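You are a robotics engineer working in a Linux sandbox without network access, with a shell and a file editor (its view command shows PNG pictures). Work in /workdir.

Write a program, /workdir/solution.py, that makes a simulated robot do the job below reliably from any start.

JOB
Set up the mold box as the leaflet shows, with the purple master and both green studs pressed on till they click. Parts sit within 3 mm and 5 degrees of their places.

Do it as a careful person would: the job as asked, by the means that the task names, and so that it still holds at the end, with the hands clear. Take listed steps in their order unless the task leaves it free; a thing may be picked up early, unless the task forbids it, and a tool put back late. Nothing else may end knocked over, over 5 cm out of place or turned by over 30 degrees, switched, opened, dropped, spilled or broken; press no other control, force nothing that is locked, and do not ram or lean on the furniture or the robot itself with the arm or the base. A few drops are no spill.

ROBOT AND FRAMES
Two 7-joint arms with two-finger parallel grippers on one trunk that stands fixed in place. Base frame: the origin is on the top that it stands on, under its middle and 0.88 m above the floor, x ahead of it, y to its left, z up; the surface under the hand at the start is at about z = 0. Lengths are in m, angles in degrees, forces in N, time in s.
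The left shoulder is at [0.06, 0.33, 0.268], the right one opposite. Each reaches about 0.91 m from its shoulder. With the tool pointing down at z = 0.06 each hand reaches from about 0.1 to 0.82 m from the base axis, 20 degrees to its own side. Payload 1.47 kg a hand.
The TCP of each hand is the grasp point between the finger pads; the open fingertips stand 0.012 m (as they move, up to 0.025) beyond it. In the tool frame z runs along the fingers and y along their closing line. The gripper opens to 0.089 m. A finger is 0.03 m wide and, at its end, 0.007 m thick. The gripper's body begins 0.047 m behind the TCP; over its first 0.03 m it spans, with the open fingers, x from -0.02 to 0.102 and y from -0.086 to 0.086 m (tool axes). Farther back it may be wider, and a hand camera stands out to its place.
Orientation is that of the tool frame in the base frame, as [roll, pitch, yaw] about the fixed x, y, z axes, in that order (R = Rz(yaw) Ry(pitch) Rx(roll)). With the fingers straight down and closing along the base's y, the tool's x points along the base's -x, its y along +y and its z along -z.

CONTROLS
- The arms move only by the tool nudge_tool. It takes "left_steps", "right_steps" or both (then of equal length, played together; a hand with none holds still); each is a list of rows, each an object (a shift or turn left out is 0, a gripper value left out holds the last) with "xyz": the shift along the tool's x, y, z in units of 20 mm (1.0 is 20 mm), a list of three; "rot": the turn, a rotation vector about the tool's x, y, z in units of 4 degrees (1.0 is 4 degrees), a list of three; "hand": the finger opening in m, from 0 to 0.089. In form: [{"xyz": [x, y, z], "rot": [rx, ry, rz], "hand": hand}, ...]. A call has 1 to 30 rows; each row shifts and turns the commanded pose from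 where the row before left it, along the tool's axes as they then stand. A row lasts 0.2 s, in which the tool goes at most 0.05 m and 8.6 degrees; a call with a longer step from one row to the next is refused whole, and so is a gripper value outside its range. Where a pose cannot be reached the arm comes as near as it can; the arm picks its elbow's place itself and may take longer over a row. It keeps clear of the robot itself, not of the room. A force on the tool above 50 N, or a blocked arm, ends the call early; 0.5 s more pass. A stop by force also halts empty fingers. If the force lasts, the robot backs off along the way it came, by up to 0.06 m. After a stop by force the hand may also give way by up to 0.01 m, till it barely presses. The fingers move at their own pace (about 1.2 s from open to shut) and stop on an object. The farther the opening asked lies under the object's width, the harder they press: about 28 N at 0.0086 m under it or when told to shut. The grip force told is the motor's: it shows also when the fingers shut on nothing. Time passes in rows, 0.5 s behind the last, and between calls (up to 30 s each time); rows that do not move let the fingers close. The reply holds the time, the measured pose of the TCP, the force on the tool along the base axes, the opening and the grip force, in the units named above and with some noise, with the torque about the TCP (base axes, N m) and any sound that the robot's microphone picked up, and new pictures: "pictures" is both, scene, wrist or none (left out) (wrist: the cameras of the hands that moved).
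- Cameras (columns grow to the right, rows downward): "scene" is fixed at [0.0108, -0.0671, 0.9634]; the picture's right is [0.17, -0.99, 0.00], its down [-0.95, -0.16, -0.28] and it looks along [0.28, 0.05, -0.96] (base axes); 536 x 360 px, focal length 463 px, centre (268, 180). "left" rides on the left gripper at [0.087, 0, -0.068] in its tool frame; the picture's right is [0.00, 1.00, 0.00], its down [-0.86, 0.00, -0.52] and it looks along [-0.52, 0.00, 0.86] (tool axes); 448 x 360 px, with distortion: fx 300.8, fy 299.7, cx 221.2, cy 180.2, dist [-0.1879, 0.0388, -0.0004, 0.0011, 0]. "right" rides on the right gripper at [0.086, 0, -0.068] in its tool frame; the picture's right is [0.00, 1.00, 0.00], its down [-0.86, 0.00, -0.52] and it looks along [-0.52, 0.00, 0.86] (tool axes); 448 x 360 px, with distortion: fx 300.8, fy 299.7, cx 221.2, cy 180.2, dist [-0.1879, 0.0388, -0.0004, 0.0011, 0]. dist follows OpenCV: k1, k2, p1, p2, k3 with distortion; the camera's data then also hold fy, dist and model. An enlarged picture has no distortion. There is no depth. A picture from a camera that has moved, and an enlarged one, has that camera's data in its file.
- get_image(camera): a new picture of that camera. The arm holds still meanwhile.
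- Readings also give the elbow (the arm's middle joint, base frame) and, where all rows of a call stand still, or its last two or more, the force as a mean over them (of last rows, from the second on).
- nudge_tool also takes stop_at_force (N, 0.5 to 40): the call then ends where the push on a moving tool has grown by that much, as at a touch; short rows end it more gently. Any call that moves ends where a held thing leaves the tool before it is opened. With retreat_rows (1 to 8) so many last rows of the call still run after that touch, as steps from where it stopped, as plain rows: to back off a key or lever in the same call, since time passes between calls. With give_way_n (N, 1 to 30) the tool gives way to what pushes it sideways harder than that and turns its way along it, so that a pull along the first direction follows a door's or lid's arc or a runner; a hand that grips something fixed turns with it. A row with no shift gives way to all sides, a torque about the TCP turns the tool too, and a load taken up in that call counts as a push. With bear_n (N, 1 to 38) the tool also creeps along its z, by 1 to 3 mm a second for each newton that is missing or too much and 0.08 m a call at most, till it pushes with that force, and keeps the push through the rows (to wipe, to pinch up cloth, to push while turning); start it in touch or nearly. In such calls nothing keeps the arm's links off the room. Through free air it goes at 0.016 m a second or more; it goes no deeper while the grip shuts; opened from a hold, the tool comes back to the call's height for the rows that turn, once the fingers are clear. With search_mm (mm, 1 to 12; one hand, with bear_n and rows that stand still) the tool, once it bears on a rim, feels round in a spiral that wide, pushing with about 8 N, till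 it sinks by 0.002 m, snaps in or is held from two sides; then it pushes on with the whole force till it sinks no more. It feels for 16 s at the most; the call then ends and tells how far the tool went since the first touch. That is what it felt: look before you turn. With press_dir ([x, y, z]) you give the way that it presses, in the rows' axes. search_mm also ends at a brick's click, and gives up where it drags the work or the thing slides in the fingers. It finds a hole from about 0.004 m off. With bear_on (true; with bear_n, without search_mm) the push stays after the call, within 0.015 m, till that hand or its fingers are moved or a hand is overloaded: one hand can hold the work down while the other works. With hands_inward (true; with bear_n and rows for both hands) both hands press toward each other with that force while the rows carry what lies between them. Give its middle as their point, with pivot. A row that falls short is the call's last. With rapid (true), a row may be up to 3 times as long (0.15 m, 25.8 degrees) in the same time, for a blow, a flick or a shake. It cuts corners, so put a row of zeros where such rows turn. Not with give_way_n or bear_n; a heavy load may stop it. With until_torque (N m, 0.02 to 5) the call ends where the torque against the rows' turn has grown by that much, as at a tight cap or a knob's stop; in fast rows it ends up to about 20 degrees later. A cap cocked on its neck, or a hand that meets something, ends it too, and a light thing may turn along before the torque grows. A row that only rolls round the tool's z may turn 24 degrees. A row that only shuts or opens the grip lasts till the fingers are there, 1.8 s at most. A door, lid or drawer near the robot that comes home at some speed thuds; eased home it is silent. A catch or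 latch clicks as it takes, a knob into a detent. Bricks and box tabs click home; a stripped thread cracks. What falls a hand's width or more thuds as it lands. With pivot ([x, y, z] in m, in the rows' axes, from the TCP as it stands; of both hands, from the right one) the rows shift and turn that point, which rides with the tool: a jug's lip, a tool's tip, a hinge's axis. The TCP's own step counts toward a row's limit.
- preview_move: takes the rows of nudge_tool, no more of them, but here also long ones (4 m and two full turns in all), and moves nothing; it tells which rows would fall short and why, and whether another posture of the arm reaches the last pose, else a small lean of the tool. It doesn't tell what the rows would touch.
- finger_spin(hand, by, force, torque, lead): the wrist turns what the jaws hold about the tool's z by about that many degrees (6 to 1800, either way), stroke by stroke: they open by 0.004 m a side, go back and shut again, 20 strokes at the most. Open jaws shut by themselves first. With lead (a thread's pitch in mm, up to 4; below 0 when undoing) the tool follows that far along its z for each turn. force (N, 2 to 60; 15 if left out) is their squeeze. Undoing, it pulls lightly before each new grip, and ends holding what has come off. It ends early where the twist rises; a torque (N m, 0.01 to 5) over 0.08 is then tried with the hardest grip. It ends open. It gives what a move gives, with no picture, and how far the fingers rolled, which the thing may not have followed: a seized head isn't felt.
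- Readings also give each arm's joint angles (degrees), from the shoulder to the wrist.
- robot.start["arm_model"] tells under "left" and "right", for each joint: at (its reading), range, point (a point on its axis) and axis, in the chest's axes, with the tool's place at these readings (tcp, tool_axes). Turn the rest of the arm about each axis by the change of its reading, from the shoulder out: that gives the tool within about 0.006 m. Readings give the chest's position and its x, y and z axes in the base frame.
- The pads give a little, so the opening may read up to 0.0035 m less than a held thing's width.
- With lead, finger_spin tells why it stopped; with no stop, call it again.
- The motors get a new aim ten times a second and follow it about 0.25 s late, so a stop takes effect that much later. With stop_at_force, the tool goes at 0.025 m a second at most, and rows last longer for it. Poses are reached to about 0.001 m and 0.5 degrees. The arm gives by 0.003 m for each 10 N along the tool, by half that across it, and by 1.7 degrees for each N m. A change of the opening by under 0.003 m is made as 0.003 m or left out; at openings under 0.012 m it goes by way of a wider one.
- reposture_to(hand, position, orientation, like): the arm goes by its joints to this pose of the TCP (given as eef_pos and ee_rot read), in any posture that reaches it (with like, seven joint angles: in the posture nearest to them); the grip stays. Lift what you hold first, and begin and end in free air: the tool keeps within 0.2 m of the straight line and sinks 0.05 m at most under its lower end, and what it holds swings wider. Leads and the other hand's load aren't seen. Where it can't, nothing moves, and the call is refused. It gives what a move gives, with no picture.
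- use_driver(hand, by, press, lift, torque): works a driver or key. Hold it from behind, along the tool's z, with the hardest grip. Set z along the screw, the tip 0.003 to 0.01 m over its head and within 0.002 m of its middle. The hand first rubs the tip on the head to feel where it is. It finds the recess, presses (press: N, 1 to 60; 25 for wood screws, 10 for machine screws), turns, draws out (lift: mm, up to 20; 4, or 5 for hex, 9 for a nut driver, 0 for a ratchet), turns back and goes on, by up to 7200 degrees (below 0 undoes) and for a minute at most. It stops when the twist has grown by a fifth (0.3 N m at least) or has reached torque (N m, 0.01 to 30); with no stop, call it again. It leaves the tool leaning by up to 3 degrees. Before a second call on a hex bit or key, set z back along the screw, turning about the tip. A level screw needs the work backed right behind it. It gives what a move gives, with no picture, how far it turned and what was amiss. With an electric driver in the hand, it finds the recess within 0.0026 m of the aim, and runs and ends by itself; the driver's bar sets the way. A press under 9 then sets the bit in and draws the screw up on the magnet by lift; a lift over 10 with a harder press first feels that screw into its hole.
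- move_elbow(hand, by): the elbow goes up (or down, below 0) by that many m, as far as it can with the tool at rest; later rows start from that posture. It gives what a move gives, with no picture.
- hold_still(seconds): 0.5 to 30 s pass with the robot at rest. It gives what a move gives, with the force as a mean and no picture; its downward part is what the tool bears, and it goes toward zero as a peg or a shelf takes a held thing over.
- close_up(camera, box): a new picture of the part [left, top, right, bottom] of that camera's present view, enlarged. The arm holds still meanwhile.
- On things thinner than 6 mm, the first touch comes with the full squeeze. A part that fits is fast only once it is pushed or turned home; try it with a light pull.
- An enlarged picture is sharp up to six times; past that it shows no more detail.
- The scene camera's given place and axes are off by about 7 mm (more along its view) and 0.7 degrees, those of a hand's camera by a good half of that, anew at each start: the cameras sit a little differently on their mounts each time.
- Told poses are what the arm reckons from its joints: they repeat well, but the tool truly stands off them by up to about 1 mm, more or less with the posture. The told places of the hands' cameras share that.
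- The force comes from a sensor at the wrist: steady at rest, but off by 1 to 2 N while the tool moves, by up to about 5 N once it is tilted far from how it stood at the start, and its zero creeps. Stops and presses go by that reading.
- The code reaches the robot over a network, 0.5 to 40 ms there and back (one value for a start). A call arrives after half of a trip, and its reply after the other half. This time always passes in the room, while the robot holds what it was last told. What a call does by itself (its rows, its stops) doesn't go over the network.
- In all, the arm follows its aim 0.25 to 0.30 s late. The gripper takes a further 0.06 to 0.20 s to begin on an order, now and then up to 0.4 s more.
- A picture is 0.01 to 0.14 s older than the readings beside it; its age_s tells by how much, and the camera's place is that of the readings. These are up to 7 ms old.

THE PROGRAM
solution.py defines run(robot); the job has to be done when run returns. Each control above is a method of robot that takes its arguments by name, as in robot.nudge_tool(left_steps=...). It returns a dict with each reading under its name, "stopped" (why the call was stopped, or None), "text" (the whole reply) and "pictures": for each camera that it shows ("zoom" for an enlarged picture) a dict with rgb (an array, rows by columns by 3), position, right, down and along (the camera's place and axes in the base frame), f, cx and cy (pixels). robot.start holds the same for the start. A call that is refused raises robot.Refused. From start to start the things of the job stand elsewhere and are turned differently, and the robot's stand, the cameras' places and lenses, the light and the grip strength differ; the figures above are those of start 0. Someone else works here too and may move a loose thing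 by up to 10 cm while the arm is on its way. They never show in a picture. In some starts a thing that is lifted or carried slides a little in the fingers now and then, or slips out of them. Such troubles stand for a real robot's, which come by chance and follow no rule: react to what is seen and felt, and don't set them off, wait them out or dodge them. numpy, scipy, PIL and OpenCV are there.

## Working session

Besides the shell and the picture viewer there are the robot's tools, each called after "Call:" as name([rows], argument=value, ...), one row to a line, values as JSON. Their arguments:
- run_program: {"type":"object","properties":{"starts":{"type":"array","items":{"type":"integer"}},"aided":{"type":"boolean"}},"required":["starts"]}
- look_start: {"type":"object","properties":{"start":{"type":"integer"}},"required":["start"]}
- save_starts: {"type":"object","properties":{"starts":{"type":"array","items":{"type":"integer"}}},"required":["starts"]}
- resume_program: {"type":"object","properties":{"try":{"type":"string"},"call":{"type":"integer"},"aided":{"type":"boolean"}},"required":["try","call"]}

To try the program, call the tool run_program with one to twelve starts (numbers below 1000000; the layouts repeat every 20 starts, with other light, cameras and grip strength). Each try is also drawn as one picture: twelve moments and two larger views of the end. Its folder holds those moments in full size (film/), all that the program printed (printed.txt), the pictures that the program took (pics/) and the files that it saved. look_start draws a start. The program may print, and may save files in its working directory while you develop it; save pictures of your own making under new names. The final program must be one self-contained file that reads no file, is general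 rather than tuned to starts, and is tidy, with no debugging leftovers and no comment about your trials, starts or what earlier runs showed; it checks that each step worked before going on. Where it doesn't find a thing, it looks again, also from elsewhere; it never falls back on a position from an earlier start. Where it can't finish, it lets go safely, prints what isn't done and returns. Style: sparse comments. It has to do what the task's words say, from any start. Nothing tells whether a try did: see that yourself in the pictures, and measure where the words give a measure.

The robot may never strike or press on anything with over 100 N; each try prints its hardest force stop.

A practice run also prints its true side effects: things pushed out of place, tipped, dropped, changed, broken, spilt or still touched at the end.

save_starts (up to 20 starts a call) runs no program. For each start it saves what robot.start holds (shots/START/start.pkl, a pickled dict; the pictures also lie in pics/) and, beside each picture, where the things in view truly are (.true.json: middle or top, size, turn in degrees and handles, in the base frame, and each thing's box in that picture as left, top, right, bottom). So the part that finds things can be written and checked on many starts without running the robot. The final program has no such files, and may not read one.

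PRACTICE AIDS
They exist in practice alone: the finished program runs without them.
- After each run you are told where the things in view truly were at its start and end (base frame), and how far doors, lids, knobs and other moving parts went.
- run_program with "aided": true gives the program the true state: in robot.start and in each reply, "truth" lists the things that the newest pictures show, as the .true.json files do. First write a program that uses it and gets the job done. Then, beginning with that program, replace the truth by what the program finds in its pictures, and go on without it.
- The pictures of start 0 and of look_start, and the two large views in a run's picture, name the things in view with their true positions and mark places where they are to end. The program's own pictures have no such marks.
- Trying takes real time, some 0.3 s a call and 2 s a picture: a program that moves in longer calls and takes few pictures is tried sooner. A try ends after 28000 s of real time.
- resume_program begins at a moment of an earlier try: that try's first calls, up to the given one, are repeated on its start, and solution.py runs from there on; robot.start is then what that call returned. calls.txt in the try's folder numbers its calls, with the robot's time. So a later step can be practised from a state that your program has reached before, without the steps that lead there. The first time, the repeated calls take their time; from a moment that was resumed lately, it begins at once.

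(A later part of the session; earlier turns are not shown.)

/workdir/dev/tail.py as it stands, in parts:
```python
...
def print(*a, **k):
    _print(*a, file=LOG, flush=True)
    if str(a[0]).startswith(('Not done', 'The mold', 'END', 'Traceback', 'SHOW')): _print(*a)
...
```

```bash
cd /workdir/runs; for n in 0 5; do echo "== $n"; cut -c1-210 012_start$n/log.txt; done
```

```text
== 0
STEP #0 survey [] t=0 cpu=0
survey board [0.2732 0.0349] -2.0 base [0.2864 0.0331 0.0276] [('master', [0.179, 0.005, 0.023]), ('stud', [0.34, -0.076, 0.018]), ('stud', [0.208, 0.157, 0.018])]
STEP #10 prepare [] t=12 cpu=1
calibrated left [ 0.4 -0.3  1.9] [-0.17 -1.3   1.78] (np.float64(0.00023923287690780774), [4, 4, 4, 4, 4, 4]) err [-1.   0.5  1. ] true [0.288, 0.028, 0.022] yaw -92 tilt 0
STEP #25 prepare [] t=34 cpu=2
calibrated right [ 0.1 -0.5 -0.7] [-0.32 -0.53 -0.32] (np.float64(0.0001067733010692436), [4, 4, 4, 4, 4, 4]) err [0.1 0.1 1. ] true [0.288, 0.028, 0.022] yaw -92 tilt 0
STEP #40 fit_on_pin ['master', (0, 0)] t=56 cpu=2
    fits [(0.19, 0, 13), (1.23, 68, -154), (1.23, 68, -153), (1.29, 69, 111), (1.42, 107, 25)] n 96 z 0.0228
  inspect right master [ 0.1795 -0.0023  0.023 ] tilt 0 az 0 | err [ 0.5 -0.3  0. ] true [0.179, -0.002, 0.023] yaw -149 tilt 0
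  refine 0.12 n48 master [ 0.1795 -0.0025  0.023 ] tilt 0 az 0 | err [ 0.5 -0.5  0. ] true [0.179, -0.002, 0.023] yaw -149 tilt 0
  picked #50 right head 135 w 0.0375 in_hand [0.0002 0.     0.0216] q [ 55.  -1.  15. 154.   0.  27. -65.]
  base [0.2882 0.0278 0.0272] 178.1 0.04 [3] err [ 0.2 -0.2  1.2] true [0.288, 0.028, 0.022] yaw -92 tilt 0
  HELD master true-exp(tool) [ 0.4 -0.3  0.3] tilt 0 exp 0 w 0.0375 gf 27.5
      #57 nudge_tool ["stopped in row 12 (right hand): the force on the tool changed by as much as was asked; the commanded pose now lies on the row's line, as far along as the tool got"]
      touch 6 at [0.2 0.2 7.2]
  let go #57 [0.2885 0.0278 0.064 ] part [0.2884 0.028  0.0424] head 120 q [ 48.   8.  10. 138.  -2.  34. -61.]
      #61 nudge_tool ["stopped in row 8 (right hand): the force on the tool changed by as much as was asked; the commanded pose now lies on the row's line, as far along as the tool got"]
      touch 4 at [-0.2 -0.   5.1]
      #62 nudge_tool ['heard: snap', "stopped in row 17 (right hand): the force on the tool changed by as much as was asked; the commanded pose now lies on the row's line, as far along as the tool got"]
      touch 34 at [ 0.4  0.6 28.7]
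STEP #63 fit_on_pin ['stud', (0.025, -0.025)] t=91 cpu=3
    fits [(0.1, 87, -2), (0.1, 87, -2), (0.86, 111, -176), (0.7, 59, 161), (0.71, 58, 160)] n 96 z 0.0154
  inspect right stud [ 0.3408 -0.0811  0.016 ] tilt 90 az -3 | err [-0.2 -0.1  0. ] true [0.341, -0.081, 0.016] yaw -94 tilt 90
  refine 0.03 n48 stud [ 0.341  -0.0808  0.016 ] tilt 90 az -4 | err [0.  0.2 0. ] true [0.341, -0.081, 0.016] yaw -94 tilt 90
Trying again: the fingers missed the stud
Trying again: the stud is not where it was
    fits [(0.51, 89, -6), (0.51, 89, -6), (0.92, 82, 169), (1.14, 141, -171), (1.92, 112, 110)] n 96 z 0.0145
  inspect right stud [ 0.255  -0.0723  0.016 ] tilt 90 az -7 | err [ 2.  -0.3  0. ] true [0.253, -0.072, 0.016] yaw -97 tilt 90
  refine 0.07 n48 stud [ 0.2535 -0.0721  0.016 ] tilt 90 az -7 | err [ 0.5 -0.1  0. ] true [0.253, -0.072, 0.016] yaw -97 tilt 90
  picked #91 right head -7 w 0.0137 in_hand [-0.0047  0.      0.021 ] q [ 40.  -3.  13. 159.   2.  24.  58.]
      #97 nudge_tool ["stopped in row 10 (right hand): the force on the tool changed by as much as was asked; the commanded pose now lies on the row's line, as far along as the tool got"]
      touch 2.5 at [ 0.4  0.3 12.6]
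  let go #97 [0.2858 0.044  0.0763] part [0.2891 0.0252 0.0663] head -80 q [ 77.  64.  -3.  64. -28. 122. 155.]
    fits [(0.3, 2, -164), (0.29, 178, 14), (1.36, 53, -121), (1.39, 123, 58), (1.77, 123, -171)] n 96 z 0.0638
  inspect left stud [0.2872 0.0292 0.064 ] tilt 0 az -0 | err [-0.8  0.2 -0. ] true [0.288, 0.029, 0.064] yaw 131 tilt 0
  refine 0.26 n48 stud [0.287  0.0284 0.064 ] tilt 0 az 0 | err [-1.  -0.6 -0. ] true [0.288, 0.029, 0.064] yaw 131 tilt 0
  picked #113 left head -47 w 0.014 in_hand [0.0037 0.     0.0187] q [ 26.  -4.  27. 148.   3.  36.   4.]
  base [0.2859 0.0278 0.0267] 176.4 0.04 [4] err [-2.1 -1.2  0.7] true [0.288, 0.029, 0.022] yaw -92 tilt 0
  HELD stud true-exp(tool) [ 0.9  0.6 -0.2] tilt 0 exp 0 w 0.014 gf 27.7
      #120 nudge_tool ["stopped in row 7 (left hand): the force on the tool changed by as much as was asked; the commanded pose now lies on the row's line, as far along as the tool got"]
      touch 6 at [ 0.9  0.4 12.2]
      #123 nudge_tool ["stopped in row 4 (left hand): the force on the tool changed by as much as was asked; the commanded pose now lies on the row's line, as far along as the tool got"]
      touch 6 at [ 0.5 -0.1 12.9]
      #126 nudge_tool ["stopped in row 5 (left hand): the force on the tool changed by as much as was asked; the commanded pose now lies on the row's line, as far along as the tool got"]
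      touch 6 at [ 0.8 -0.3 13.1]
      #129 nudge_tool ["stopped in row 5 (left hand): the force on the tool changed by as much as was asked; the commanded pose now lies on the row's line, as far along as the tool got"]
      touch 6 at [ 0.2 -0.4 12.9]
      #132 nudge_tool ["stopped in row 5 (left hand): the force on the tool changed by as much as was asked; the commanded pose now lies on the row's line, as far along as the tool got"]
      touch 6 at [-0.1 -0.  12.7]
      #135 nudge_tool ["stopped in row 7 (left hand): the force on the tool changed by as much as was asked; the commanded pose now lies on the row's line, as far along as the tool got"]
      touch 6 at [ 0.9  0.  11.4]
      #138 nudge_tool ["stopped in row 4 (left hand): the force on the tool changed by as much as was asked; the commanded pose now lies on the row's line, as far along as the tool got"]
      touch 6 at [-0.1  0.3 11.8]
      #141 nudge_tool ["stopped in row 4 (left hand): the force on the tool changed by as much as was asked; the commanded pose now lies on the row's line, as far along as the tool got"]
      touch 6 at [ 0.1 -0.5 12.7]
      #144 nudge_tool ["stopped in row 6 (left hand): the force on the tool changed by as much as was asked; the commanded pose now lies on the row's line, as far along as the tool got"]
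      touch 6 at [ 0.6 -0.4 12.8]
      #147 nudge_tool ["stopped in row 5 (left hand): the force on the tool changed by as much as was asked; the commanded pose now lies on the row's line, as far along as the tool got"]
      touch 6 at [ 0.3 -0.1 12.9]
      #150 nudge_tool ["stopped in row 6 (left hand): the force on the tool changed by as much as was asked; the commanded pose now lies on the row's line, as far along as the tool got"]
      touch 6 at [ 0.3 -0.6 12.9]
      #153 nudge_tool ["stopped in row 6 (left hand): the force on the tool changed by as much as was asked; the commanded pose now lies on the row's line, as far along as the tool got"]
      touch 6 at [ 0.5 -0.4 12.8]
      #156 nudge_tool ["stopped in row 5 (left hand): the force on the tool changed by as much as was asked; the commanded pose now lies on the row's line, as far along as the tool got"]
      touch 6 at [ 0.  -0.4 12.9]
      #159 nudge_tool ["stopped in row 9 (left hand): the force on the tool changed by as much as was asked; the commanded pose now lies on the row's line, as far along as the tool got"]
      touch 6 at [ 1.1 -0.6  7.1]
  let go #159 [0.2608 0.0584 0.0555] part [0.2634 0.0556 0.0368] head -47 q [ 26.  -6.  28. 156.   5.  29.   3.]
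      #163 nudge_tool ["stopped in row 9 (left hand): the force on the tool changed by as much as was asked; the commanded pose now lies on the row's line, as far along as the tool got"]
      touch 4 at [ 0.1 -0.2  5.3]
      #164 nudge_tool ['heard: snap', "stopped in row 15 (left hand): the force on the tool changed by as much as was asked; the commanded pose now lies on the row's line, as far along as the tool got"]
      touch 34 at [ 0.6 -0.3 29.1]
STEP #165 fit_on_pin ['stud', (-0.025, 0.025)] t=227 cpu=6
    fits [(0.08, 92, 175), (0.08, 92, 175), (0.76, 73, -8), (0.76, 72, -8), (1.82, 110, -69)] n 96 z 0.0153
  inspect left stud [0.2084 0.1505 0.016 ] tilt 90 az 175 | err [-1.6 -0.5  0. ] true [0.21, 0.151, 0.016] yaw -93 tilt 90
  refine 0.03 n48 stud [0.2102 0.1501 0.016 ] tilt 90 az 177 | err [ 0.2 -0.9  0. ] true [0.21, 0.151, 0.016] yaw -93 tilt 90
  picked #179 right head 177 w 0.0137 in_hand [-0.0051  0.      0.0207] q [ 61.  24.  13. 121.  -9.  36. -97.]
      #185 nudge_tool ["stopped in row 10 (right hand): the force on the tool changed by as much as was asked; the commanded pose now lies on the row's line, as far along as the tool got"]
      touch 2.5 at [ 0.3 -0.3 12. ]
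  let go #185 [0.2933 0.0151 0.0781] part [0.2846 0.0301 0.0657] head 120 q [ -32.   37.   60.  141.   58.   44. -147.]
    fits [(0.17, 2, 150), (0.19, 177, -26), (1.39, 55, 178), (1.38, 56, 104), (1.35, 122, -1)] n 96 z 0.065
  inspect right stud [0.2874 0.0264 0.064 ] tilt 0 az 0 | err [0.4 0.4 0. ] true [0.287, 0.026, 0.064] yaw -71 tilt 0
  refine 0.16 n48 stud [0.2879 0.0256 0.064 ] tilt 0 az 0 | err [ 0.9 -0.4  0. ] true [0.287, 0.026, 0.064] yaw -71 tilt 0
  picked #198 right head 131 w 0.014 in_hand [ 0.0041 -0.      0.0191] q [ 20.   6.  36. 138.  -6.  38. -70.]
  base [0.2894 0.0278 0.027 ] 178.0 0.06 [4] err [ 1.4 -0.2  1. ] true [0.288, 0.028, 0.022] yaw -92 tilt 0
  HELD stud true-exp(tool) [ 0.9 -0.3 -0.7] tilt 0 exp 0 w 0.014 gf 27.6
      #205 nudge_tool ["stopped in row 8 (right hand): the force on the tool changed by as much as was asked; the commanded pose now lies on the row's line, as far along as the tool got"]
      touch 6 at [ 0.4 -0.1 11.4]
      #208 nudge_tool ["stopped in row 5 (right hand): the force on the tool changed by as much as was asked; the commanded pose now lies on the row's line, as far along as the tool got"]
      touch 6 at [ 0.2  0.2 12.3]
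      #211 nudge_tool ["stopped in row 5 (right hand): the force on the tool changed by as much as was asked; the commanded pose now lies on the row's line, as far along as the tool got"]
      touch 6 at [ 0.4  0.3 12.6]
      #214 nudge_tool ["stopped in row 5 (right hand): the force on the tool changed by as much as was asked; the commanded pose now lies on the row's line, as far along as the tool got"]
      touch 6 at [ 0.1  0.  12. ]
      #217 nudge_tool ["stopped in row 6 (right hand): the force on the tool changed by as much as was asked; the commanded pose now lies on the row's line, as far along as the tool got"]
      touch 6 at [-0.5 -0.  10.9]
      #220 nudge_tool ["stopped in row 9 (right hand): the force on the tool changed by as much as was asked; the commanded pose now lies on the row's line, as far along as the tool got"]
      touch 6 at [0.5 0.8 7. ]
  let go #220 [ 0.3164 -0.0013  0.0561] part [0.3137 0.0017 0.037 ] head 131 q [ 19.  10.  33. 140. -10.  33. -72.]
      #224 nudge_tool ["stopped in row 9 (right hand): the force on the tool changed by as much as was asked; the commanded pose now lies on the row's line, as far along as the tool got"]
      touch 4 at [0.  0.9 5.3]
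      #225 nudge_tool ['heard: snap', "stopped in row 16 (right hand): the force on the tool changed by as much as was asked; the commanded pose now lies on the row's line, as far along as the tool got"]
      touch 34 at [ 0.3  0.9 28.4]
STEP #226 fit_wall ['blue', (0.04, 0, 90)] t=308 cpu=7
Not done: no loose blue wall was found
END calls 262 views 49 cpu 8
== 5
STEP #0 survey [] t=0 cpu=0
survey board [0.276 0.113] 0.0 base [0.291  0.1108 0.0243] [('master', [0.219, -0.021, 0.023]), ('stud', [0.335, -0.048, 0.018]), ('stud', [0.266, 0.274, 0.018])]
STEP #10 prepare [] t=10 cpu=1
calibrated left [ 1.1 -2.  12.5] [-0.02 -0.11  0.11] (np.float64(8.621851272706195e-05), [4, 4, 4, 4, 4, 4]) err [-1.  -0.7  1. ] true [0.291, 0.111, 0.022] yaw -90 tilt 0
STEP #25 prepare [] t=31 cpu=2
calibrated right [-0.9  0.3 -3.2] [-0.19  0.03  0.09] (np.float64(0.00017556391867603534), [4, 4, 4, 4, 4, 4]) err [ 1.2 -0.9  1. ] true [0.291, 0.111, 0.022] yaw -90 tilt 0
STEP #40 fit_on_pin ['master', (0, 0)] t=51 cpu=3
    fits [(0.1, 0, 174), (1.27, 71, -168), (1.36, 110, -63), (1.41, 108, -11), (1.45, 108, -74)] n 96 z 0.0228
  inspect right master [ 0.2183 -0.0221  0.023 ] tilt 0 az 0 | err [ 1.3 -0.1  0. ] true [0.217, -0.022, 0.023] yaw 140 tilt 0
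  refine 0.09 n48 master [ 0.2183 -0.0221  0.023 ] tilt 0 az 0 | err [ 1.3 -0.1  0. ] true [0.217, -0.022, 0.023] yaw 140 tilt 0
  picked #50 right head 105 w 0.0372 in_hand [0.0003 0.     0.0219] q [ 49.  -1.  14. 154.   1.  27. -43.]
  base [0.2921 0.1102 0.027 ] -179.9 0.01 [3] err [ 1.1 -0.8  1. ] true [0.291, 0.111, 0.022] yaw -90 tilt 0
  HELD master true-exp(tool) [ 1.2 -0.8  0.3] tilt 0 exp 0 w 0.0372 gf 27.7
      #57 nudge_tool ["stopped in row 7 (right hand): the force on the tool changed by as much as was asked; the commanded pose now lies on the row's line, as far along as the tool got"]
      touch 6 at [ 0.2  0.3 12.3]
      #60 nudge_tool ["stopped in row 5 (right hand): the force on the tool changed by as much as was asked; the commanded pose now lies on the row's line, as far along as the tool got"]
      touch 6 at [-0.1  0.2 13.3]
      #63 nudge_tool ["stopped in row 6 (right hand): the force on the tool changed by as much as was asked; the commanded pose now lies on the row's line, as far along as the tool got"]
      touch 6 at [-0.2 -0.4 12.7]
      #66 nudge_tool ["stopped in row 6 (right hand): the force on the tool changed by as much as was asked; the commanded pose now lies on the row's line, as far along as the tool got"]
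      touch 6 at [-0.4  0.2 12.5]
      #69 nudge_tool ["stopped in row 9 (right hand): the force on the tool changed by as much as was asked; the commanded pose now lies on the row's line, as far along as the tool got"]
      touch 6 at [-0.6  0.9  7.3]
  let go #69 [0.2922 0.1099 0.0642] part [0.292  0.1102 0.0423] head 120 q [ 49.  20.  14. 122.  -7.  39. -53.]
      #73 nudge_tool ["stopped in row 9 (right hand): the force on the tool changed by as much as was asked; the commanded pose now lies on the row's line, as far along as the tool got"]
      touch 4 at [-0.3  0.2  5.6]
      #74 nudge_tool ['heard: snap', "stopped in row 18 (right hand): the force on the tool changed by as much as was asked; the commanded pose now lies on the row's line, as far along as the tool got"]
      touch 34 at [ 0.4  0.4 28.8]
STEP #75 fit_on_pin ['stud', (0.025, -0.025)] t=98 cpu=3
    fits [(0.04, 89, 106), (0.04, 89, 106), (0.79, 102, -72), (0.79, 102, -72), (1.85, 73, -11)] n 96 z 0.0155
  inspect right stud [ 0.336  -0.0477  0.016 ] tilt 90 az 106 | err [ 1.  -0.7  0. ] true [0.335, -0.047, 0.016] yaw 16 tilt 90
  refine 0.01 n48 stud [ 0.3363 -0.0476  0.016 ] tilt 90 az 106 | err [ 1.3 -0.6  0. ] true [0.335, -0.047, 0.016] yaw 16 tilt 90
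  picked #85 right head 106 w 0.0137 in_hand [-0.0049  0.      0.0205] q [ 36.   8.  10. 144.  -3.  28. -58.]
      #90 nudge_tool ["stopped in row 9 (right hand): the force on the tool changed by as much as was asked; the commanded pose now lies on the row's line, as far along as the tool got"]
      touch 2.5 at [ 0.  -0.3 12.6]
  let go #90 [0.2992 0.0976 0.0788] part [0.2906 0.1124 0.0666] head 120 q [  -6.   34.   46.  130.   72.   47. -149.]
    fits [(0.15, 2, -137), (0.16, 178, 42), (1.39, 56, -92), (1.38, 56, -167), (1.36, 121, 88)] n 96 z 0.0642
  inspect left stud [0.2916 0.1068 0.064 ] tilt 0 az -0 | err [-0.4 -0.2  0. ] true [0.292, 0.107, 0.064] yaw -47 tilt 0
  refine 0.22 n48 stud [0.2914 0.1071 0.064 ] tilt 0 az 0 | err [-0.6  0.1  0. ] true [0.292, 0.107, 0.064] yaw -47 tilt 0
  picked #105 left head -45 w 0.0141 in_hand [0.004  0.     0.0189] q [-26. -40.  74. 155.  51.  53. -39.]
  base [0.2905 0.111  0.027 ] -179.5 0.03 [4] err [-0.5  0.   1. ] true [0.291, 0.111, 0.022] yaw -90 tilt 0
  HELD stud true-exp(tool) [0.2 0.2 0.3] tilt 0 exp 0 w 0.0141 gf 28.2
      #112 nudge_tool ["stopped in row 6 (left hand): the force on the tool changed by as much as was asked; the commanded pose now lies on the row's line, as far along as the tool got"]
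      touch 6 at [-0.2  0.  11.7]
      #115 nudge_tool ["stopped in row 3 (left hand): the force on the tool changed by as much as was asked; the commanded pose now lies on the row's line, as far along as the tool got"]
      touch 6 at [-0.3  0.3 12.3]
      #118 nudge_tool ["stopped in row 4 (left hand): the force on the tool changed by as much as was asked; the commanded pose now lies on the row's line, as far along as the tool got"]
      touch 6 at [-0.2 -0.3 12.7]
      #121 nudge_tool ["stopped in row 5 (left hand): the force on the tool changed by as much as was asked; the commanded pose now lies on the row's line, as far along as the tool got"]
      touch 6 at [ 0.1  0.5 12. ]
      #124 nudge_tool ['heard: snap', "stopped in row 8 (left hand): the force on the tool changed by as much as was asked; the commanded pose now lies on the row's line, as far along as the tool got"]
      touch 6 at [0.2 0.1 5.7]
  let go #124 [0.262  0.1395 0.0546] part [0.2648 0.1367 0.0357] head -45 q [-19. -40.  73. 163.  56.  47. -42.]
      #128 nudge_tool ["stopped in row 9 (left hand): the force on the tool changed by as much as was asked; the commanded pose now lies on the row's line, as far along as the tool got"]
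      touch 4 at [0.3 0.  4. ]
      #129 nudge_tool ["stopped in row 13 (left hand): the force on the tool changed by as much as was asked; the commanded pose now lies on the row's line, as far along as the tool got"]
      touch 34 at [ 0.7 -0.2 29.9]
      #131 nudge_tool ['stopped in row 11 (left hand): the force on the tool passed its limit at 52 N (the readings are from after the stop); the commanded pose is now the measured one']
      touch 34 at [ 1.1 -0.5 34.8]
      #133 nudge_tool ['stopped in row 8 (left hand): the force on the tool passed its limit at 53 N (the readings are from after the stop); the commanded pose is now the measured one']
      touch 34 at [ 1.5 -0.8 38. ]
Trying again: the stud did not click
    fits [(0.8, 2, 110), (0.81, 3, 105), (1.3, 77, -92), (1.3, 76, -92), (1.38, 94, 96)] n 77 z 0.0364
  inspect left stud [0.2654 0.1351 0.036 ] tilt 0 az 0 | err [-0.6 -0.9 -0. ] true [0.266, 0.136, 0.036] yaw -47 tilt 0
  refine 0.02 n27 stud [0.2656 0.1351 0.036 ] tilt 0 az 0 | err [-0.4 -0.9 -0. ] true [0.266, 0.136, 0.036] yaw -47 tilt 0
  picked #144 left head -45 w 0.0141 in_hand [0.004  0.     0.0191] q [-17. -36.  70. 163.  52.  44. -38.]
      #145 nudge_tool ['heard: pop']
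  base [0.2861 0.1138 0.0268] -179.3 0.04 [4] err [-0.9 -0.2  0.8] true [0.287, 0.114, 0.022] yaw -90 tilt 0
  HELD stud true-exp(tool) [ 1.  -0.1 -0. ] tilt 9 exp 0 w 0.0141 gf 28.1
      #151 nudge_tool ["stopped in row 9 (left hand): the force on the tool changed by as much as was asked; the commanded pose now lies on the row's line, as far along as the tool got"]
      touch 6 at [0.5 0.3 8.7]
  let go #151 [0.2585 0.1416 0.0576] part [0.2614 0.1388 0.0385] head -44 q [-13. -36.  67. 164.  51.  44. -37.]
      #155 nudge_tool ['heard: snap', "stopped in row 9 (left hand): the force on the tool changed by as much as was asked; the commanded pose now lies on the row's line, as far along as the tool got"]
      touch 4 at [ 0.6 -0.4  4.8]
      #156 nudge_tool ["stopped in row 13 (left hand): the force on the tool changed by as much as was asked; the commanded pose now lies on the row's line, as far along as the tool got"]
      touch 34 at [ 0.6 -0.6 29.5]
STEP #157 fit_on_pin ['stud', (-0.025, 0.025)] t=212 cpu=5
    fits [(0.11, 88, -41), (0.11, 88, -41), (0.75, 103, 139), (0.86, 58, 128), (1.86, 71, -160)] n 96 z 0.0159
  inspect left stud [0.2687 0.276  0.016 ] tilt 90 az -42 | err [-0.3 -0.   0. ] true [0.269, 0.276, 0.016] yaw 48 tilt 90
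  refine 0.09 n48 stud [0.2711 0.2755 0.016 ] tilt 90 az -42 | err [ 2.1 -0.5  0. ] true [0.269, 0.276, 0.016] yaw 48 tilt 90
      #171 nudge_tool ["stopped in row 16 (right hand): the force on the tool changed by as much as was asked; the commanded pose now lies on the row's line, as far along as the tool got"]
      touch 5 at [-0.3  1.5 11. ]
Trying again: the right hand met something on its way
Trying again: the stud is not where it was
    fits [(0.08, 90, -32), (0.08, 89, -32), (0.9, 76, 149), (0.9, 76, 149), (0.9, 76, 149)] n 96 z 0.0157
  inspect right stud [0.2251 0.226  0.016 ] tilt 90 az -33 | err [ 2.1 -1.   0. ] true [0.223, 0.227, 0.016] yaw 58 tilt 90
  refine 0.12 n48 stud [0.2252 0.2257 0.016 ] tilt 90 az -32 | err [ 2.2 -1.3  0. ] true [0.223, 0.227, 0.016] yaw 58 tilt 90
  picked #196 right head -32 w 0.0137 in_hand [-0.0051 -0.      0.0203] q [ 73.  35.  -0. 102.   0.  43. 105.]
      #199 REFUSED reposture_to was refused: it found no way there; nothing moved {'hand': 'right', 'position': [0.272, 0.119, 0.126], 'orientation': [180.0, -75.0, -20.0], 'like': [56.017, 45.901, 44.156, 105.
      #205 nudge_tool ["stopped in row 9 (right hand): the force on the tool changed by as much as was asked; the commanded pose now lies on the row's line, as far along as the tool got"]
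      touch 2.5 at [-0.   0.5 12.9]
  let go #205 [0.2931 0.1022 0.079 ] part [0.2846 0.1168 0.0667] head 120 q [  86.   38.  -52.  130.  102.   92. -151.]
    fits [(0.16, 1, -118), (0.15, 178, 69), (1.33, 121, 102), (1.36, 121, 27), (1.72, 118, -123)] n 96 z 0.0636
  inspect left stud [0.2863 0.1114 0.064 ] tilt 0 az -0 | err [-0.7 -0.6  0. ] true [0.287, 0.112, 0.064] yaw -156 tilt 0
Trying again: the stud does not lie as it did
    fits [(0.13, 2, -12), (0.14, 177, 166), (1.33, 123, 132), (1.33, 122, -150), (1.39, 55, -47)] n 96 z 0.064
  inspect left stud [0.286  0.1113 0.064 ] tilt 0 az -0 | err [-1.  -0.7  0. ] true [0.287, 0.112, 0.064] yaw -156 tilt 0
Trying again: the stud does not lie as it did
    fits [(0.21, 2, -11), (0.22, 177, 168), (1.29, 122, -149), (1.37, 123, 132), (1.98, 67, -173)] n 96 z 0.0642
  inspect left stud [0.2862 0.1112 0.064 ] tilt 0 az -0 | err [-0.8 -0.8  0. ] true [0.287, 0.112, 0.064] yaw -156 tilt 0
Trying again: the stud does not lie as it did
    fits [(0.1, 2, -9), (0.11, 178, 170), (1.38, 56, 29), (1.32, 121, -150), (1.33, 122, 132)] n 96 z 0.0636
  inspect left stud [0.2859 0.1114 0.064 ] tilt 0 az -0 | err [-1.1 -0.6  0. ] true [0.287, 0.112, 0.064] yaw -156 tilt 0
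Trying again: the stud does not lie as it did
Not done: too many setbacks
END calls 239 views 50 cpu 10
```

```bash
cd /workdir/runs; for n in 6 7; do echo "== $n"; grep -v 'nudge_tool ..stopped in row.*changed by as much' 012_start$n/log.txt | cut -c1-170; done
```

```text
== 6
STEP #0 survey [] t=0 cpu=0
survey board [ 0.2667 -0.001 ] -0.5 base [0.2763 0.029  0.0274] [('master', [0.322, -0.122, 0.023]), ('stud', [0.358, 0.18, 0.018]), ('stud', [0.291, 0.173, 0.018])]
STEP #9 prepare [] t=9 cpu=1
calibrated left [ 0.4  0.9 -5.8] [ 0.02 -0.03 -0.37] (np.float64(0.00018445347640078683), [4, 4, 4, 4, 4, 4]) err [-0.6  0.9  1. ] true [0.28, 0.032, 0.022] yaw 2 tilt 0
STEP #23 prepare [] t=30 cpu=2
calibrated right [2.1 0.4 0.6] [-0.01  0.17  0.51] (np.float64(0.00013102918233712566), [4, 4, 4, 4, 4, 4]) err [-0.7 -0.1  1. ] true [0.28, 0.032, 0.022] yaw 2 tilt 0
STEP #38 fit_on_pin ['master', (0, 0)] t=51 cpu=2
    fits [(0.09, 0, 176), (1.24, 72, 95), (1.24, 71, 175), (1.29, 71, 77), (1.33, 72, 159)] n 96 z 0.0228
  inspect right master [ 0.3229 -0.1188  0.023 ] tilt 0 az 0 | err [-0.1 -0.8  0. ] true [0.323, -0.118, 0.023] yaw 147 tilt 0
  refine 0.08 n48 master [ 0.3226 -0.1187  0.023 ] tilt 0 az 0 | err [-0.4 -0.7  0. ] true [0.323, -0.118, 0.023] yaw 147 tilt 0
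  picked #48 right head 90 w 0.0372 in_hand [-0.      0.      0.0221] q [ 17.  -3.  22. 156.   3.  27. -53.]
  base [0.2797 0.0316 0.0267] 91.4 0.02 [3] err [-0.3 -0.4  0.7] true [0.28, 0.032, 0.022] yaw 2 tilt 0
  HELD master true-exp(tool) [-0.2  0.3  0.1] tilt 0 exp 0 w 0.0372 gf 27.8
      touch 6 at [0.4 0.1 7.6]
  let go #55 [0.2801 0.0317 0.0644] part [0.2801 0.0317 0.0423] head 120 q [ 29.   9.  29. 138.  -7.  34. -56.]
      touch 4 at [ 0.1 -0.1  5.8]
      #60 nudge_tool ['heard: snap', "stopped in row 16 (right hand): the force on the tool changed by as much as was asked; the commanded pose now lies on the row's line
      touch 34 at [ 0.5  0.6 28.7]
STEP #61 fit_on_pin ['stud', (0.025, -0.025)] t=86 cpu=3
    fits [(1.14, 44, 93), (1.11, 116, -74), (1.41, 160, 179), (1.47, 34, -104), (1.49, 22, -9)] n 96 z 0.0201
  inspect right stud [0.2917 0.1715 0.0203] tilt 44 az 94 | err [-0.3  1.5  4.3] true [0.292, 0.17, 0.016] yaw 9 tilt 90
  refine 1.11 n48 stud [0.2917 0.1717 0.0203] tilt 44 az 94 | err [-0.3  1.7  4.3] true [0.292, 0.17, 0.016] yaw 9 tilt 90
      touch 5 at [0.1 0.  8. ]
Trying again: the right hand met something on its way
    fits [(1.15, 133, -70), (1.13, 45, 106), (1.13, 44, 106), (1.08, 79, -85), (1.52, 160, 161)] n 96 z 0.018
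  inspect right stud [0.2912 0.1689 0.0182] tilt 133 az -71 | err [-0.8 -1.1  2.2] true [0.292, 0.17, 0.016] yaw 9 tilt 90
  refine 0.43 n48 stud [0.292  0.1694 0.0182] tilt 133 az -84 | err [ 0.  -0.6  2.2] true [0.292, 0.17, 0.016] yaw 9 tilt 90
  picked #85 left head -84 w 0.0136 in_hand [-0.0041 -0.      0.018 ] q [-19. -18.  63. 164.  35.  29. -73.]
      touch 2.5 at [ 0.  -0.1 16.4]
  let go #92 [0.2592 0.15   0.0357] part [0.2681 0.1589 0.0222] head 45 q [113.  16. -36. 151. -44.  59. 159.]
    fits [(0.14, 1, 88), (0.14, 178, -93), (1.36, 127, -65), (1.96, 68, -86), (1.86, 117, 95)] n 96 z 0.0173
  inspect left stud [0.2619 0.1544 0.018 ] tilt 0 az 0 | err [-0.1  0.4  0. ] true [0.262, 0.154, 0.018] yaw -151 tilt 0
  refine 0.22 n48 stud [0.2617 0.1545 0.018 ] tilt 0 az 0 | err [-0.3  0.5  0. ] true [0.262, 0.154, 0.018] yaw -151 tilt 0
  picked #107 left head 105 w 0.0136 in_hand [0.0046 0.     0.0188] q [-15. -26.  68. 166.  47.  33. 114.]
  base [0.2799 0.0331 0.0269] 91.9 0.04 [4] err [-0.1  1.1  0.9] true [0.28, 0.032, 0.022] yaw 2 tilt 0
  HELD stud true-exp(tool) [-1.6  0.4 -0.3] tilt 1 exp 0 w 0.0136 gf 28.0
      touch 6 at [ 0.3 -1.1 11.4]
      #118 nudge_tool ['heard: snap', "stopped in row 8 (left hand): the force on the tool changed by as much as was asked; the commanded pose now lies on the row's line,
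      touch 6 at [ 0.2 -0.5  5.9]
  let go #118 [0.3068 0.061  0.0546] part [0.3036 0.0577 0.0358] head -134 q [ 28.   0.  19. 150.  -0.  30. -86.]
      touch 4 at [ 0.  -0.2  4.5]
      touch 34 at [ 0.5 -0.7 29.9]
      touch 34 at [ 1.  -0.8 34.6]
      #127 nudge_tool ['stopped in row 11 (left hand): the force on the tool passed its limit at 51 N (the readings are from after the stop); the commanded pose is now th
      touch 34 at [ 1.5 -0.9 38.2]
Trying again: the stud did not click
    fits [(0.64, 1, -174), (0.69, 178, -12), (1.69, 68, -10), (1.74, 122, 90), (1.77, 60, -87)] n 96 z 0.0359
  inspect left stud [0.3051 0.0584 0.036 ] tilt 0 az -0 | err [0.1 0.4 0. ] true [0.305, 0.058, 0.036] yaw -30 tilt 0
  refine 0.63 n48 stud [0.3049 0.0583 0.036 ] tilt 0 az 0 | err [-0.1  0.3  0. ] true [0.305, 0.058, 0.036] yaw -30 tilt 0
  picked #138 left head 30 w 0.0136 in_hand [-0.0038 -0.      0.0192] q [ 20.   0.  27. 150.  -0.  30.  78.]
      #139 nudge_tool ['heard: pop']
  base [0.2855 0.0367 0.0267] 91.2 0.00 [2] err [-0.5  0.7  0.7] true [0.286, 0.036, 0.022] yaw 1 tilt 0
  HELD stud true-exp(tool) [ 0.1  0.1 -0.4] tilt 10 exp 0 w 0.014 gf 27.9
      touch 6 at [ 0.4 -1.2  8.3]
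  let go #145 [0.3129 0.0637 0.0572] part [0.3103 0.0609 0.038 ] head 47 q [ 18.  -0.  29. 150.   0.  30.  93.]
      touch 4 at [ 0.8 -0.4  5.6]
      #150 nudge_tool ['heard: snap', "stopped in row 15 (left hand): the force on the tool changed by as much as was asked; the commanded pose now lies on the row's line
      touch 34 at [ 0.6 -0.2 29.1]
STEP #151 fit_on_pin ['stud', (-0.025, 0.025)] t=225 cpu=6
    fits [(0.12, 88, 147), (0.12, 88, 147), (0.81, 106, -34), (0.81, 106, -34), (1.87, 75, -89)] n 96 z 0.0158
  inspect left stud [0.3584 0.1801 0.016 ] tilt 90 az 147 | err [-0.6  1.1  0. ] true [0.359, 0.179, 0.016] yaw 57 tilt 90
Trying again: out of reach
    fits [(0.13, 87, 146), (0.13, 87, 147), (0.78, 106, -36), (0.79, 59, -19), (1.84, 65, -94)] n 96 z 0.0158
  inspect left stud [0.3584 0.1798 0.016 ] tilt 90 az 147 | err [-0.6  0.8  0. ] true [0.359, 0.179, 0.016] yaw 57 tilt 90
Trying again: out of reach
    fits [(0.1, 88, 147), (0.1, 88, 147), (0.78, 106, -35), (0.76, 55, -17), (1.83, 65, -93)] n 96 z 0.0158
  inspect left stud [0.3581 0.1798 0.016 ] tilt 90 az 147 | err [-0.9  0.8  0. ] true [0.359, 0.179, 0.016] yaw 57 tilt 90
Trying again: out of reach
    fits [(0.07, 87, 147), (0.07, 87, 147), (0.81, 106, -35), (0.79, 55, -17), (1.83, 65, -93)] n 96 z 0.0158
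  inspect left stud [0.3581 0.1799 0.016 ] tilt 90 az 147 | err [-0.9  0.9  0. ] true [0.359, 0.179, 0.016] yaw 57 tilt 90
Trying again: out of reach
    fits [(0.11, 87, 146), (0.11, 87, 146), (0.77, 106, -36), (0.77, 57, -17), (1.84, 65, -94)] n 96 z 0.0158
  inspect left stud [0.3582 0.1799 0.016 ] tilt 90 az 147 | err [-0.8  0.9  0. ] true [0.359, 0.179, 0.016] yaw 57 tilt 90
Trying again: out of reach
    fits [(0.12, 87, 146), (0.12, 87, 146), (0.77, 106, -36), (0.77, 58, -18), (1.83, 65, -94)] n 96 z 0.0158
  inspect left stud [0.3582 0.1798 0.016 ] tilt 90 az 147 | err [-0.8  0.8  0. ] true [0.359, 0.179, 0.016] yaw 57 tilt 90
Trying again: out of reach
Not done: too many setbacks
END calls 175 views 45 cpu 8
== 7
STEP #0 survey [] t=0 cpu=0
survey board [ 0.285 -0.01 ] 0.0 base [ 0.2996 -0.0086  0.029 ] [('master', [0.223, -0.152, 0.023]), ('stud', [0.335, -0.1, 0.018])]
STEP #11 prepare [] t=12 cpu=1
calibrated left [-2.7  1.7 -5.7] [ 0.77 -0.21  0.08] (np.float64(0.00015835899645703157), [4, 4, 4, 4, 4, 4]) err [-1.2 -0.2  0.9] true [0.3, -0.01, 0.022] yaw -90 tilt 0
STEP #26 prepare [] t=34 cpu=2
calibrated right [-0.4  1.3  2.6] [ 0.18 -0.33  0.07] (np.float64(0.00023729943943541542), [4, 4, 4, 4, 4, 4]) err [ 0.3 -0.3  1. ] true [0.3, -0.01, 0.022] yaw -90 tilt 
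STEP #41 fit_on_pin ['master', (0, 0)] t=54 cpu=3
    fits [(0.08, 0, -4), (1.26, 69, 144), (1.28, 72, 65), (1.42, 107, -130), (1.42, 108, -49)] n 96 z 0.0224
  inspect right master [ 0.2244 -0.1559  0.023 ] tilt 0 az -0 | err [ 0.4 -0.9  0. ] true [0.224, -0.155, 0.023] yaw -79 tilt 0
  refine 0.13 n48 master [ 0.2245 -0.1555  0.023 ] tilt 0 az 0 | err [ 0.5 -0.5  0. ] true [0.224, -0.155, 0.023] yaw -79 tilt 0
  picked #52 right head 60 w 0.0376 in_hand [ 0.0003 -0.      0.0221] q [ 13. -28.  44. 173.  37.  33. -38.]
      #53 nudge_tool ['stopped in row 6 (right hand): the held thing left the tool; the commanded pose is now the measured one']
Trying again: the right hand was stopped: stopped in row 6 (right hand): the held thing left the tool; the commanded pose is now the measured one
    fits [(0.23, 0, 33), (1.35, 72, 76), (1.42, 68, 152), (1.44, 107, -103), (1.48, 69, 138)] n 96 z 0.0226
  inspect right master [ 0.2248 -0.1555  0.023 ] tilt 0 az 0 | err [ 0.8 -0.5  0. ] true [0.224, -0.155, 0.023] yaw -84 tilt 0
  refine 0.18 n48 master [ 0.2249 -0.1556  0.023 ] tilt 0 az 0 | err [ 0.9 -0.6  0. ] true [0.224, -0.155, 0.023] yaw -84 tilt 0
  picked #66 right head 60 w 0.0376 in_hand [-0.0001 -0.      0.0218] q [ 14. -28.  44. 173.  36.  33. -38.]
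  base [ 0.3001 -0.0102  0.0274] 179.5 0.04 [3] err [ 0.1 -0.2  1.4] true [0.3, -0.01, 0.022] yaw -90 tilt 0
  HELD master true-exp(tool) [0.2 0.  0.7] tilt 0 exp 0 w 0.0376 gf 27.1
      touch 6 at [-0.   0.4  7.2]
  let go #74 [ 0.3001 -0.0097  0.0644] part [ 0.3001 -0.0098  0.0426] head 90 q [ 22.   5.  31. 143.  -4.  33. -34.]
      touch 4 at [-0.   0.2  5.2]
      #79 nudge_tool ['heard: snap', "stopped in row 15 (right hand): the force on the tool changed by as much as was asked; the commanded pose now lies on the row's line
      touch 34 at [ 0.3  0.5 28.6]
STEP #80 fit_on_pin ['stud', (0.025, -0.025)] t=108 cpu=4
    fits [(0.2, 88, -49), (0.38, 112, -61), (0.68, 57, 117), (0.68, 57, 117), (1.81, 73, -172)] n 96 z 0.0156
  inspect right stud [ 0.3354 -0.1025  0.016 ] tilt 90 az -50 | err [ 0.4 -0.5  0. ] true [0.335, -0.102, 0.016] yaw 40 tilt 90
  refine 0.06 n48 stud [ 0.3351 -0.1025  0.016 ] tilt 90 az -51 | err [ 0.1 -0.5  0. ] true [0.335, -0.102, 0.016] yaw 40 tilt 90
  picked #90 right head -51 w 0.0137 in_hand [-0.005  -0.      0.0209] q [ 20.   2.  18. 152.  -2.  25.  91.]
      touch 2.5 at [-0.1  0.1 12.4]
  let go #96 [0.2973 0.0055 0.0766] part [ 0.3005 -0.0131  0.0663] head -80 q [ 77.  56.  -6.  78. -26. 114. 156.]
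    fits [(0.29, 2, -57), (1.37, 51, -14), (1.31, 122, 91), (1.38, 56, -89), (1.97, 66, 122)] n 96 z 0.0644
  inspect right stud [ 0.3001 -0.01    0.064 ] tilt 0 az -0 | err [ 0.1 -0.   0. ] true [0.3, -0.01, 0.064] yaw 90 tilt 0
  refine 0.20 n48 stud [ 0.2995 -0.01    0.064 ] tilt 0 az 0 | err [-0.5 -0.   0. ] true [0.3, -0.01, 0.064] yaw 90 tilt 0
  picked #109 right head -46 w 0.0141 in_hand [0.0037 0.     0.0189] q [ 61.   1.  -7. 142.   0.  36.  99.]
  base [ 0.2995 -0.0101  0.0268] 179.6 0.03 [4] err [-0.5 -0.1  0.8] true [0.3, -0.01, 0.022] yaw -90 tilt 0
  HELD stud true-exp(tool) [-0.4  0.5 -0.6] tilt 0 exp 0 w 0.0141 gf 28.0
      touch 6 at [0.1 0.7 7.1]
  let go #116 [0.2721 0.0184 0.0558] part [0.2747 0.0157 0.0369] head -46 q [ 62.   7.  -3. 142.   1.  32. 104.]
      touch 4 at [0.1 0.7 5.6]
      #121 nudge_tool ['heard: snap', "stopped in row 17 (right hand): the force on the tool changed by as much as was asked; the commanded pose now lies on the row's lin
      touch 34 at [ 0.1  0.7 29. ]
STEP #122 fit_on_pin ['stud', (-0.025, 0.025)] t=167 cpu=5
    fits [(0.48, 89, -19), (0.8, 125, -40), (0.86, 54, 145), (1.98, 75, -122), (1.98, 108, 83)] n 96 z 0.0067
  inspect right stud [0.1631 0.1949 0.007 ] tilt 90 az -20 | err [ 0.1 -0.1  0. ] true [0.163, 0.195, 0.007] yaw -111 tilt 90
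  refine 0.22 n48 stud [0.1627 0.1951 0.007 ] tilt 90 az -21 | err [-0.3  0.1  0. ] true [0.163, 0.195, 0.007] yaw -111 tilt 90
  picked #135 right head -22 w 0.0137 in_hand [0.0051 0.     0.02  ] q [ 73.  30.   7. 113.  -5.  38. 105.]
      touch 2.5 at [-0.1  0.1 11.9]
  let go #140 [0.25   0.1501 0.0359] part [0.2449 0.1501 0.0159] head 180 q [ 36.  30.  34. 117. -25.  40. -94.]
    fits [(0.14, 88, 179), (0.14, 88, 179), (0.78, 105, -2), (0.9, 90, 0), (0.84, 58, 8)] n 96 z 0.0163
  inspect right stud [0.2441 0.1497 0.016 ] tilt 90 az 179 | err [ 0.1 -0.3  0. ] true [0.244, 0.15, 0.016] yaw 90 tilt 90
  refine 0.04 n48 stud [0.2441 0.1498 0.016 ] tilt 90 az 179 | err [ 0.1 -0.2  0. ] true [0.244, 0.15, 0.016] yaw 90 tilt 90
      touch 5 at [-0.5 -0.4  5.3]
Trying again: the right hand met something on its way
    fits [(0.13, 89, 179), (0.13, 89, 179), (0.81, 102, -2), (0.85, 53, 11), (1.87, 74, -62)] n 96 z 0.0164
  inspect right stud [0.2444 0.15   0.016 ] tilt 90 az 179 | err [0.4 0.  0. ] true [0.244, 0.15, 0.016] yaw 90 tilt 90
  refine 0.04 n48 stud [0.2442 0.1498 0.016 ] tilt 90 az 179 | err [ 0.2 -0.2  0. ] true [0.244, 0.15, 0.016] yaw 90 tilt 90
      touch 5 at [ 0.  -0.   2.5]
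Trying again: the right hand met something on its way
    fits [(0.16, 89, 179), (0.16, 89, 179), (0.77, 106, -2), (0.84, 59, 8), (1.85, 70, -61)] n 96 z 0.0165
  inspect right stud [0.2442 0.1499 0.016 ] tilt 90 az 179 | err [ 0.2 -0.1  0. ] true [0.244, 0.15, 0.016] yaw 90 tilt 90
  refine 0.04 n48 stud [0.2444 0.1497 0.016 ] tilt 90 az 179 | err [ 0.4 -0.3  0. ] true [0.244, 0.15, 0.016] yaw 90 tilt 90
      touch 5 at [ 0.3 -0.5  2. ]
Trying again: the right hand met something on its way
    fits [(0.44, 89, 178), (0.44, 89, 178), (0.81, 106, -2), (0.81, 105, -2), (0.9, 64, 4)] n 96 z 0.0169
  inspect right stud [0.2441 0.1504 0.016 ] tilt 90 az 178 | err [0.1 0.4 0. ] true [0.244, 0.15, 0.016] yaw 90 tilt 90
  refine 0.02 n48 stud [0.2445 0.1498 0.016 ] tilt 90 az 179 | err [ 0.5 -0.2  0. ] true [0.244, 0.15, 0.016] yaw 90 tilt 90
      touch 5 at [-0.5 -0.3  2.5]
Trying again: the right hand met something on its way
    fits [(0.16, 89, 179), (0.16, 89, 179), (0.79, 104, -1), (0.85, 55, 11), (0.85, 55, 11)] n 96 z 0.0166
  inspect right stud [0.2444 0.15   0.016 ] tilt 90 az 180 | err [ 0.4 -0.   0. ] true [0.244, 0.15, 0.016] yaw 90 tilt 90
  refine 0.03 n48 stud [0.2444 0.1498 0.016 ] tilt 90 az 179 | err [ 0.4 -0.2  0. ] true [0.244, 0.15, 0.016] yaw 90 tilt 90
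      touch 5 at [-0.4 -0.2  2.3]
Trying again: the right hand met something on its way
    fits [(0.12, 88, 179), (0.12, 88, 179), (0.78, 105, -2), (0.85, 59, 7), (1.86, 70, -62)] n 96 z 0.0157
  inspect right stud [0.2446 0.1496 0.016 ] tilt 90 az 179 | err [ 0.6 -0.4  0. ] true [0.244, 0.15, 0.016] yaw 90 tilt 90
  refine 0.03 n48 stud [0.2443 0.1498 0.016 ] tilt 90 az 179 | err [ 0.3 -0.2  0. ] true [0.244, 0.15, 0.016] yaw 90 tilt 90
      touch 5 at [ 0.2 -0.3  2.2]
Trying again: the right hand met something on its way
Not done: too many setbacks
END calls 202 views 52 cpu 9
```

```bash
cd /workdir; sed -n 116,121p runs/012_start0/moves.txt | cut -c1-10 >/dev/null; grep -E '^(118|119|120|204|205) ' runs/012_start0/moves.txt | cut -c1-200; grep -E '^(55|56|57) ' runs/012_start5/moves.txt | cut -c1-200; cat > solution.py <<'EOF'
import numpy as np
def run(robot):
    s = robot.start
    h = 'left' if s['left_eef_pos'][2] < s['right_eef_pos'][2] else 'right'
    print(s[h + '_eef_pos'], s[h + '_force'])
    r = robot.nudge_tool(**{h + '_steps': [{'xyz': [0, 0, 0]}] * 3}, bear_n=8, search_mm=4)
    print([l for l in r['text'].split('\n') if not l.startswith(('left', 'right', 'chest', 'truth'))], r[h + '_eef_pos'], r[h + '_force'], r[h + '_ee_rot'], r['clock'] - s['clock'])
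    print([k for k in r if not k.startswith(('left', 'right', 'chest'))])
    r = robot.hold_still(seconds=1)
    print(r[h + '_eef_pos'], r[h + '_force'])
    r = robot.get_image(camera=h)
    print([(t['name'], t['centre'], t['tilt']) for t in r['truth'] if 'stud' in t['name'] or 'base' in t['name']])
EOF
```

```text
118 nudge_tool left [0.2599, 0.0569, 0.0658] [179.9, 0.1, -46.8] [27.0, -7.3, 27.7, 155.2, 6.6, 31.6, 2.1] [0.2, -0.5, 0.0] 0.014 (11, 5) None
119 nudge_tool left [0.2601, 0.0567, 0.0662] [180.0, 0.0, -46.9] [27.1, -7.4, 27.7, 155.2, 6.7, 31.6, 2.0] [0.2, -0.4, 0.1] 0.014 (1, None) None
120 nudge_tool left [0.2608, 0.0574, 0.0606] [180.0, 0.0, -46.9] [26.8, -6.3, 27.8, 155.4, 5.9, 30.3, 2.5] [0.0, -0.1, 0.5] 0.014 (13, 6) stopped in row 7 (left hand): the force on the tool changed 
204 nudge_tool right [0.3164, -0.0007, 0.0678] [-179.9, 0.2, 131.3] [18.4, 7.6, 33.3, 139.1, -7.6, 34.9, -73.5] [-0.1, 0.3, 0.1] 0.014 (1, None) None
205 nudge_tool right [0.3166, -0.0012, 0.0605] [-179.8, 0.2, 131.3] [18.7, 8.8, 32.9, 139.4, -8.9, 33.7, -72.6] [0.0, 0.1, 0.1] 0.014 (12, 6) stopped in row 8 (right hand): the force on the tool chang
55 nudge_tool right [0.2928, 0.1103, 0.075] [-179.9, -0.1, 119.7] [49.1, 18.4, 13.4, 121.3, -6.2, 41.0, -53.2] [0.0, 0.2, 0.0] 0.0372 (11, 5) None
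56 nudge_tool right [0.2927, 0.1104, 0.0753] [-179.9, -0.1, 119.8] [49.1, 18.3, 13.4, 121.3, -6.2, 41.1, -53.2] [0.2, 0.2, -0.1] 0.0372 (1, None) None
57 nudge_tool right [0.2925, 0.1102, 0.0692] [-179.9, 0.0, 119.8] [49.1, 19.0, 13.4, 121.5, -6.6, 40.2, -53.0] [0.0, 0.3, 0.0] 0.0372 (12, 6) stopped in row 7 (right hand): the force on the tool chang
```

Call:
resume_program(try="012_start0", call=120, aided=true)

```text
start 0: the program ran to its end; ended at 179 s after 3 calls; force stops 0; side effects: mb key1 is still touched; picture: runs/013_start0/film.png
truly, at the start (base frame, m): grooved base middle [0.288, 0.028, 0.022], turned -92.0 degrees; blue wall middle [0.261, 0.284, 0.036], turned -2.0 degrees; orange wall middle [0.281, -0.166, 0.036], turned -2.0 degrees; blue wall middle [0.259, 0.224, 0.036], turned -2.0 degrees; orange wall middle [0.279, -0.226, 0.036], turned -2.0 degrees; paperweight master middle [0.179, -0.002, 0.023], turned -149.0 degrees; locating stud middle [0.21, 0.152, 0.016], turned 177.0 degrees; locating stud middle [0.341, -0.079, 0.016], turned -3.0 degrees; paint shaker rubber cup middle [0.453, 0.23, 0.082], slid to -0.0 (shut 0.0, open 0.004); paint shaker plug middle [0.673, 0.15, 0.24], turned -90.0 degrees; paint shaker middle [0.453, 0.23, 0.035], turned -90.0 degrees; paint shaker cord middle [0.627, 0.167, 0.062]; mold box leaflet middle [0.495, -0.06, 0.133], turned -90.0 degrees; resin stirrer head middle [0.396, 0.45, 0.299], slid to 0.0 (shut 0.0, open 0.11); ultraviolet lamp middle [0.418, -0.42, 0.048], turned -90.0 degrees; resin stirrer paddle middle [0.348, 0.45, 0.184], turned to 0.0 degrees (shut 0.0, open 360.0)
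truly, at the end (base frame, m): grooved base middle [0.288, 0.029, 0.022], turned -92.0 degrees; blue wall middle [0.261, 0.284, 0.036], turned -2.0 degrees; orange wall middle [0.281, -0.166, 0.036], turned -2.0 degrees; blue wall middle [0.259, 0.225, 0.036], turned -2.0 degrees; orange wall middle [0.279, -0.226, 0.036], turned -2.0 degrees; paperweight master middle [0.288, 0.029, 0.041], turned -164.0 degrees; locating stud middle [0.21, 0.151, 0.016], turned -93.0 degrees; locating stud middle [0.263, 0.055, 0.036], turned 131.0 degrees; mold making board middle [0.273, 0.029, 0.01], turned -92.0 degrees; mold box leaflet middle [0.495, -0.06, 0.133], turned -90.0 degrees; paint shaker middle [0.453, 0.23, 0.035], turned -90.0 degrees; paint shaker rubber cup middle [0.453, 0.23, 0.082], slid to -0.0 (shut 0.0, open 0.004); resin bench first stack first drawer middle [0.119, 0.326, -0.134], slid to 0.0 (shut 0.0, open 0.38); ultraviolet lamp start button middle [0.368, -0.485, 0.1], slid to -0.0 (shut 0.0, open 0.003); paint shaker cord middle [0.627, 0.167, 0.062]; ultraviolet lamp middle [0.418, -0.42, 0.048], turned -90.0 degrees
truly, parts that move: paint shaker rubber cup slides from 0 (shut) to 4 (open) mm: -0 at the start, -0 to -0 on the way, -0 at the end; resin stirrer head slides from 0 (shut) to 110 (open) mm: 0 at the start, 0 to 0 on the way, 0 at the end; resin stirrer paddle turns from 0 (shut) to 360 (open) degrees: 0 at the start, 0 to 0 on the way, 0 at the end; resin stirrer power switch turns from 0 (shut) to 40 (open) degrees: -0 at the start, -0 to -0 on the way, -0 at the end; ultraviolet lamp tray slides from 0 (shut) to 130 (open) mm: 0 at the start, 0 to 0 on the way, 0 at the end; ultraviolet lamp start button slides from 0 (shut)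 to 3 (open) mm: -0 at the start, -0 to -0 on the way, -0 at the end; resin bench first stack first drawer slides from 0 (shut) to 380 (open) mm: 0 at the start, 0 to 0 on the way, 0 at the end
[0.2607, 0.0573, 0.0605] [0.0, -0.1, 0.5]
['clock: 177.6', 'the left tool went since the first touch: [-0.0001, 0.001, -0.006]', 'heard: snap', 'stopped in row 3 (left hand): it sank and bears again, or is held from two sides; the commanded pose is now the measured one'] [0.2606, 0.058, 0.0546] [0.8, -0.3, 1.1] [-180.0, -0.1, -46.8] 2.9000000000000057
['stopped', 'text', 'clock', 'the left tool went since the first touch', 'heard', 'stopped in row 3 (left hand)', 'truth', 'pictures']
[0.2606, 0.058, 0.0546] [0.3, -0.3, 0.6]
[('grooved base', [0.288, 0.029, 0.022], 0), ('locating stud', [0.21, 0.151, 0.016], 90), ('locating stud', [0.263, 0.055, 0.036], 0)]
```

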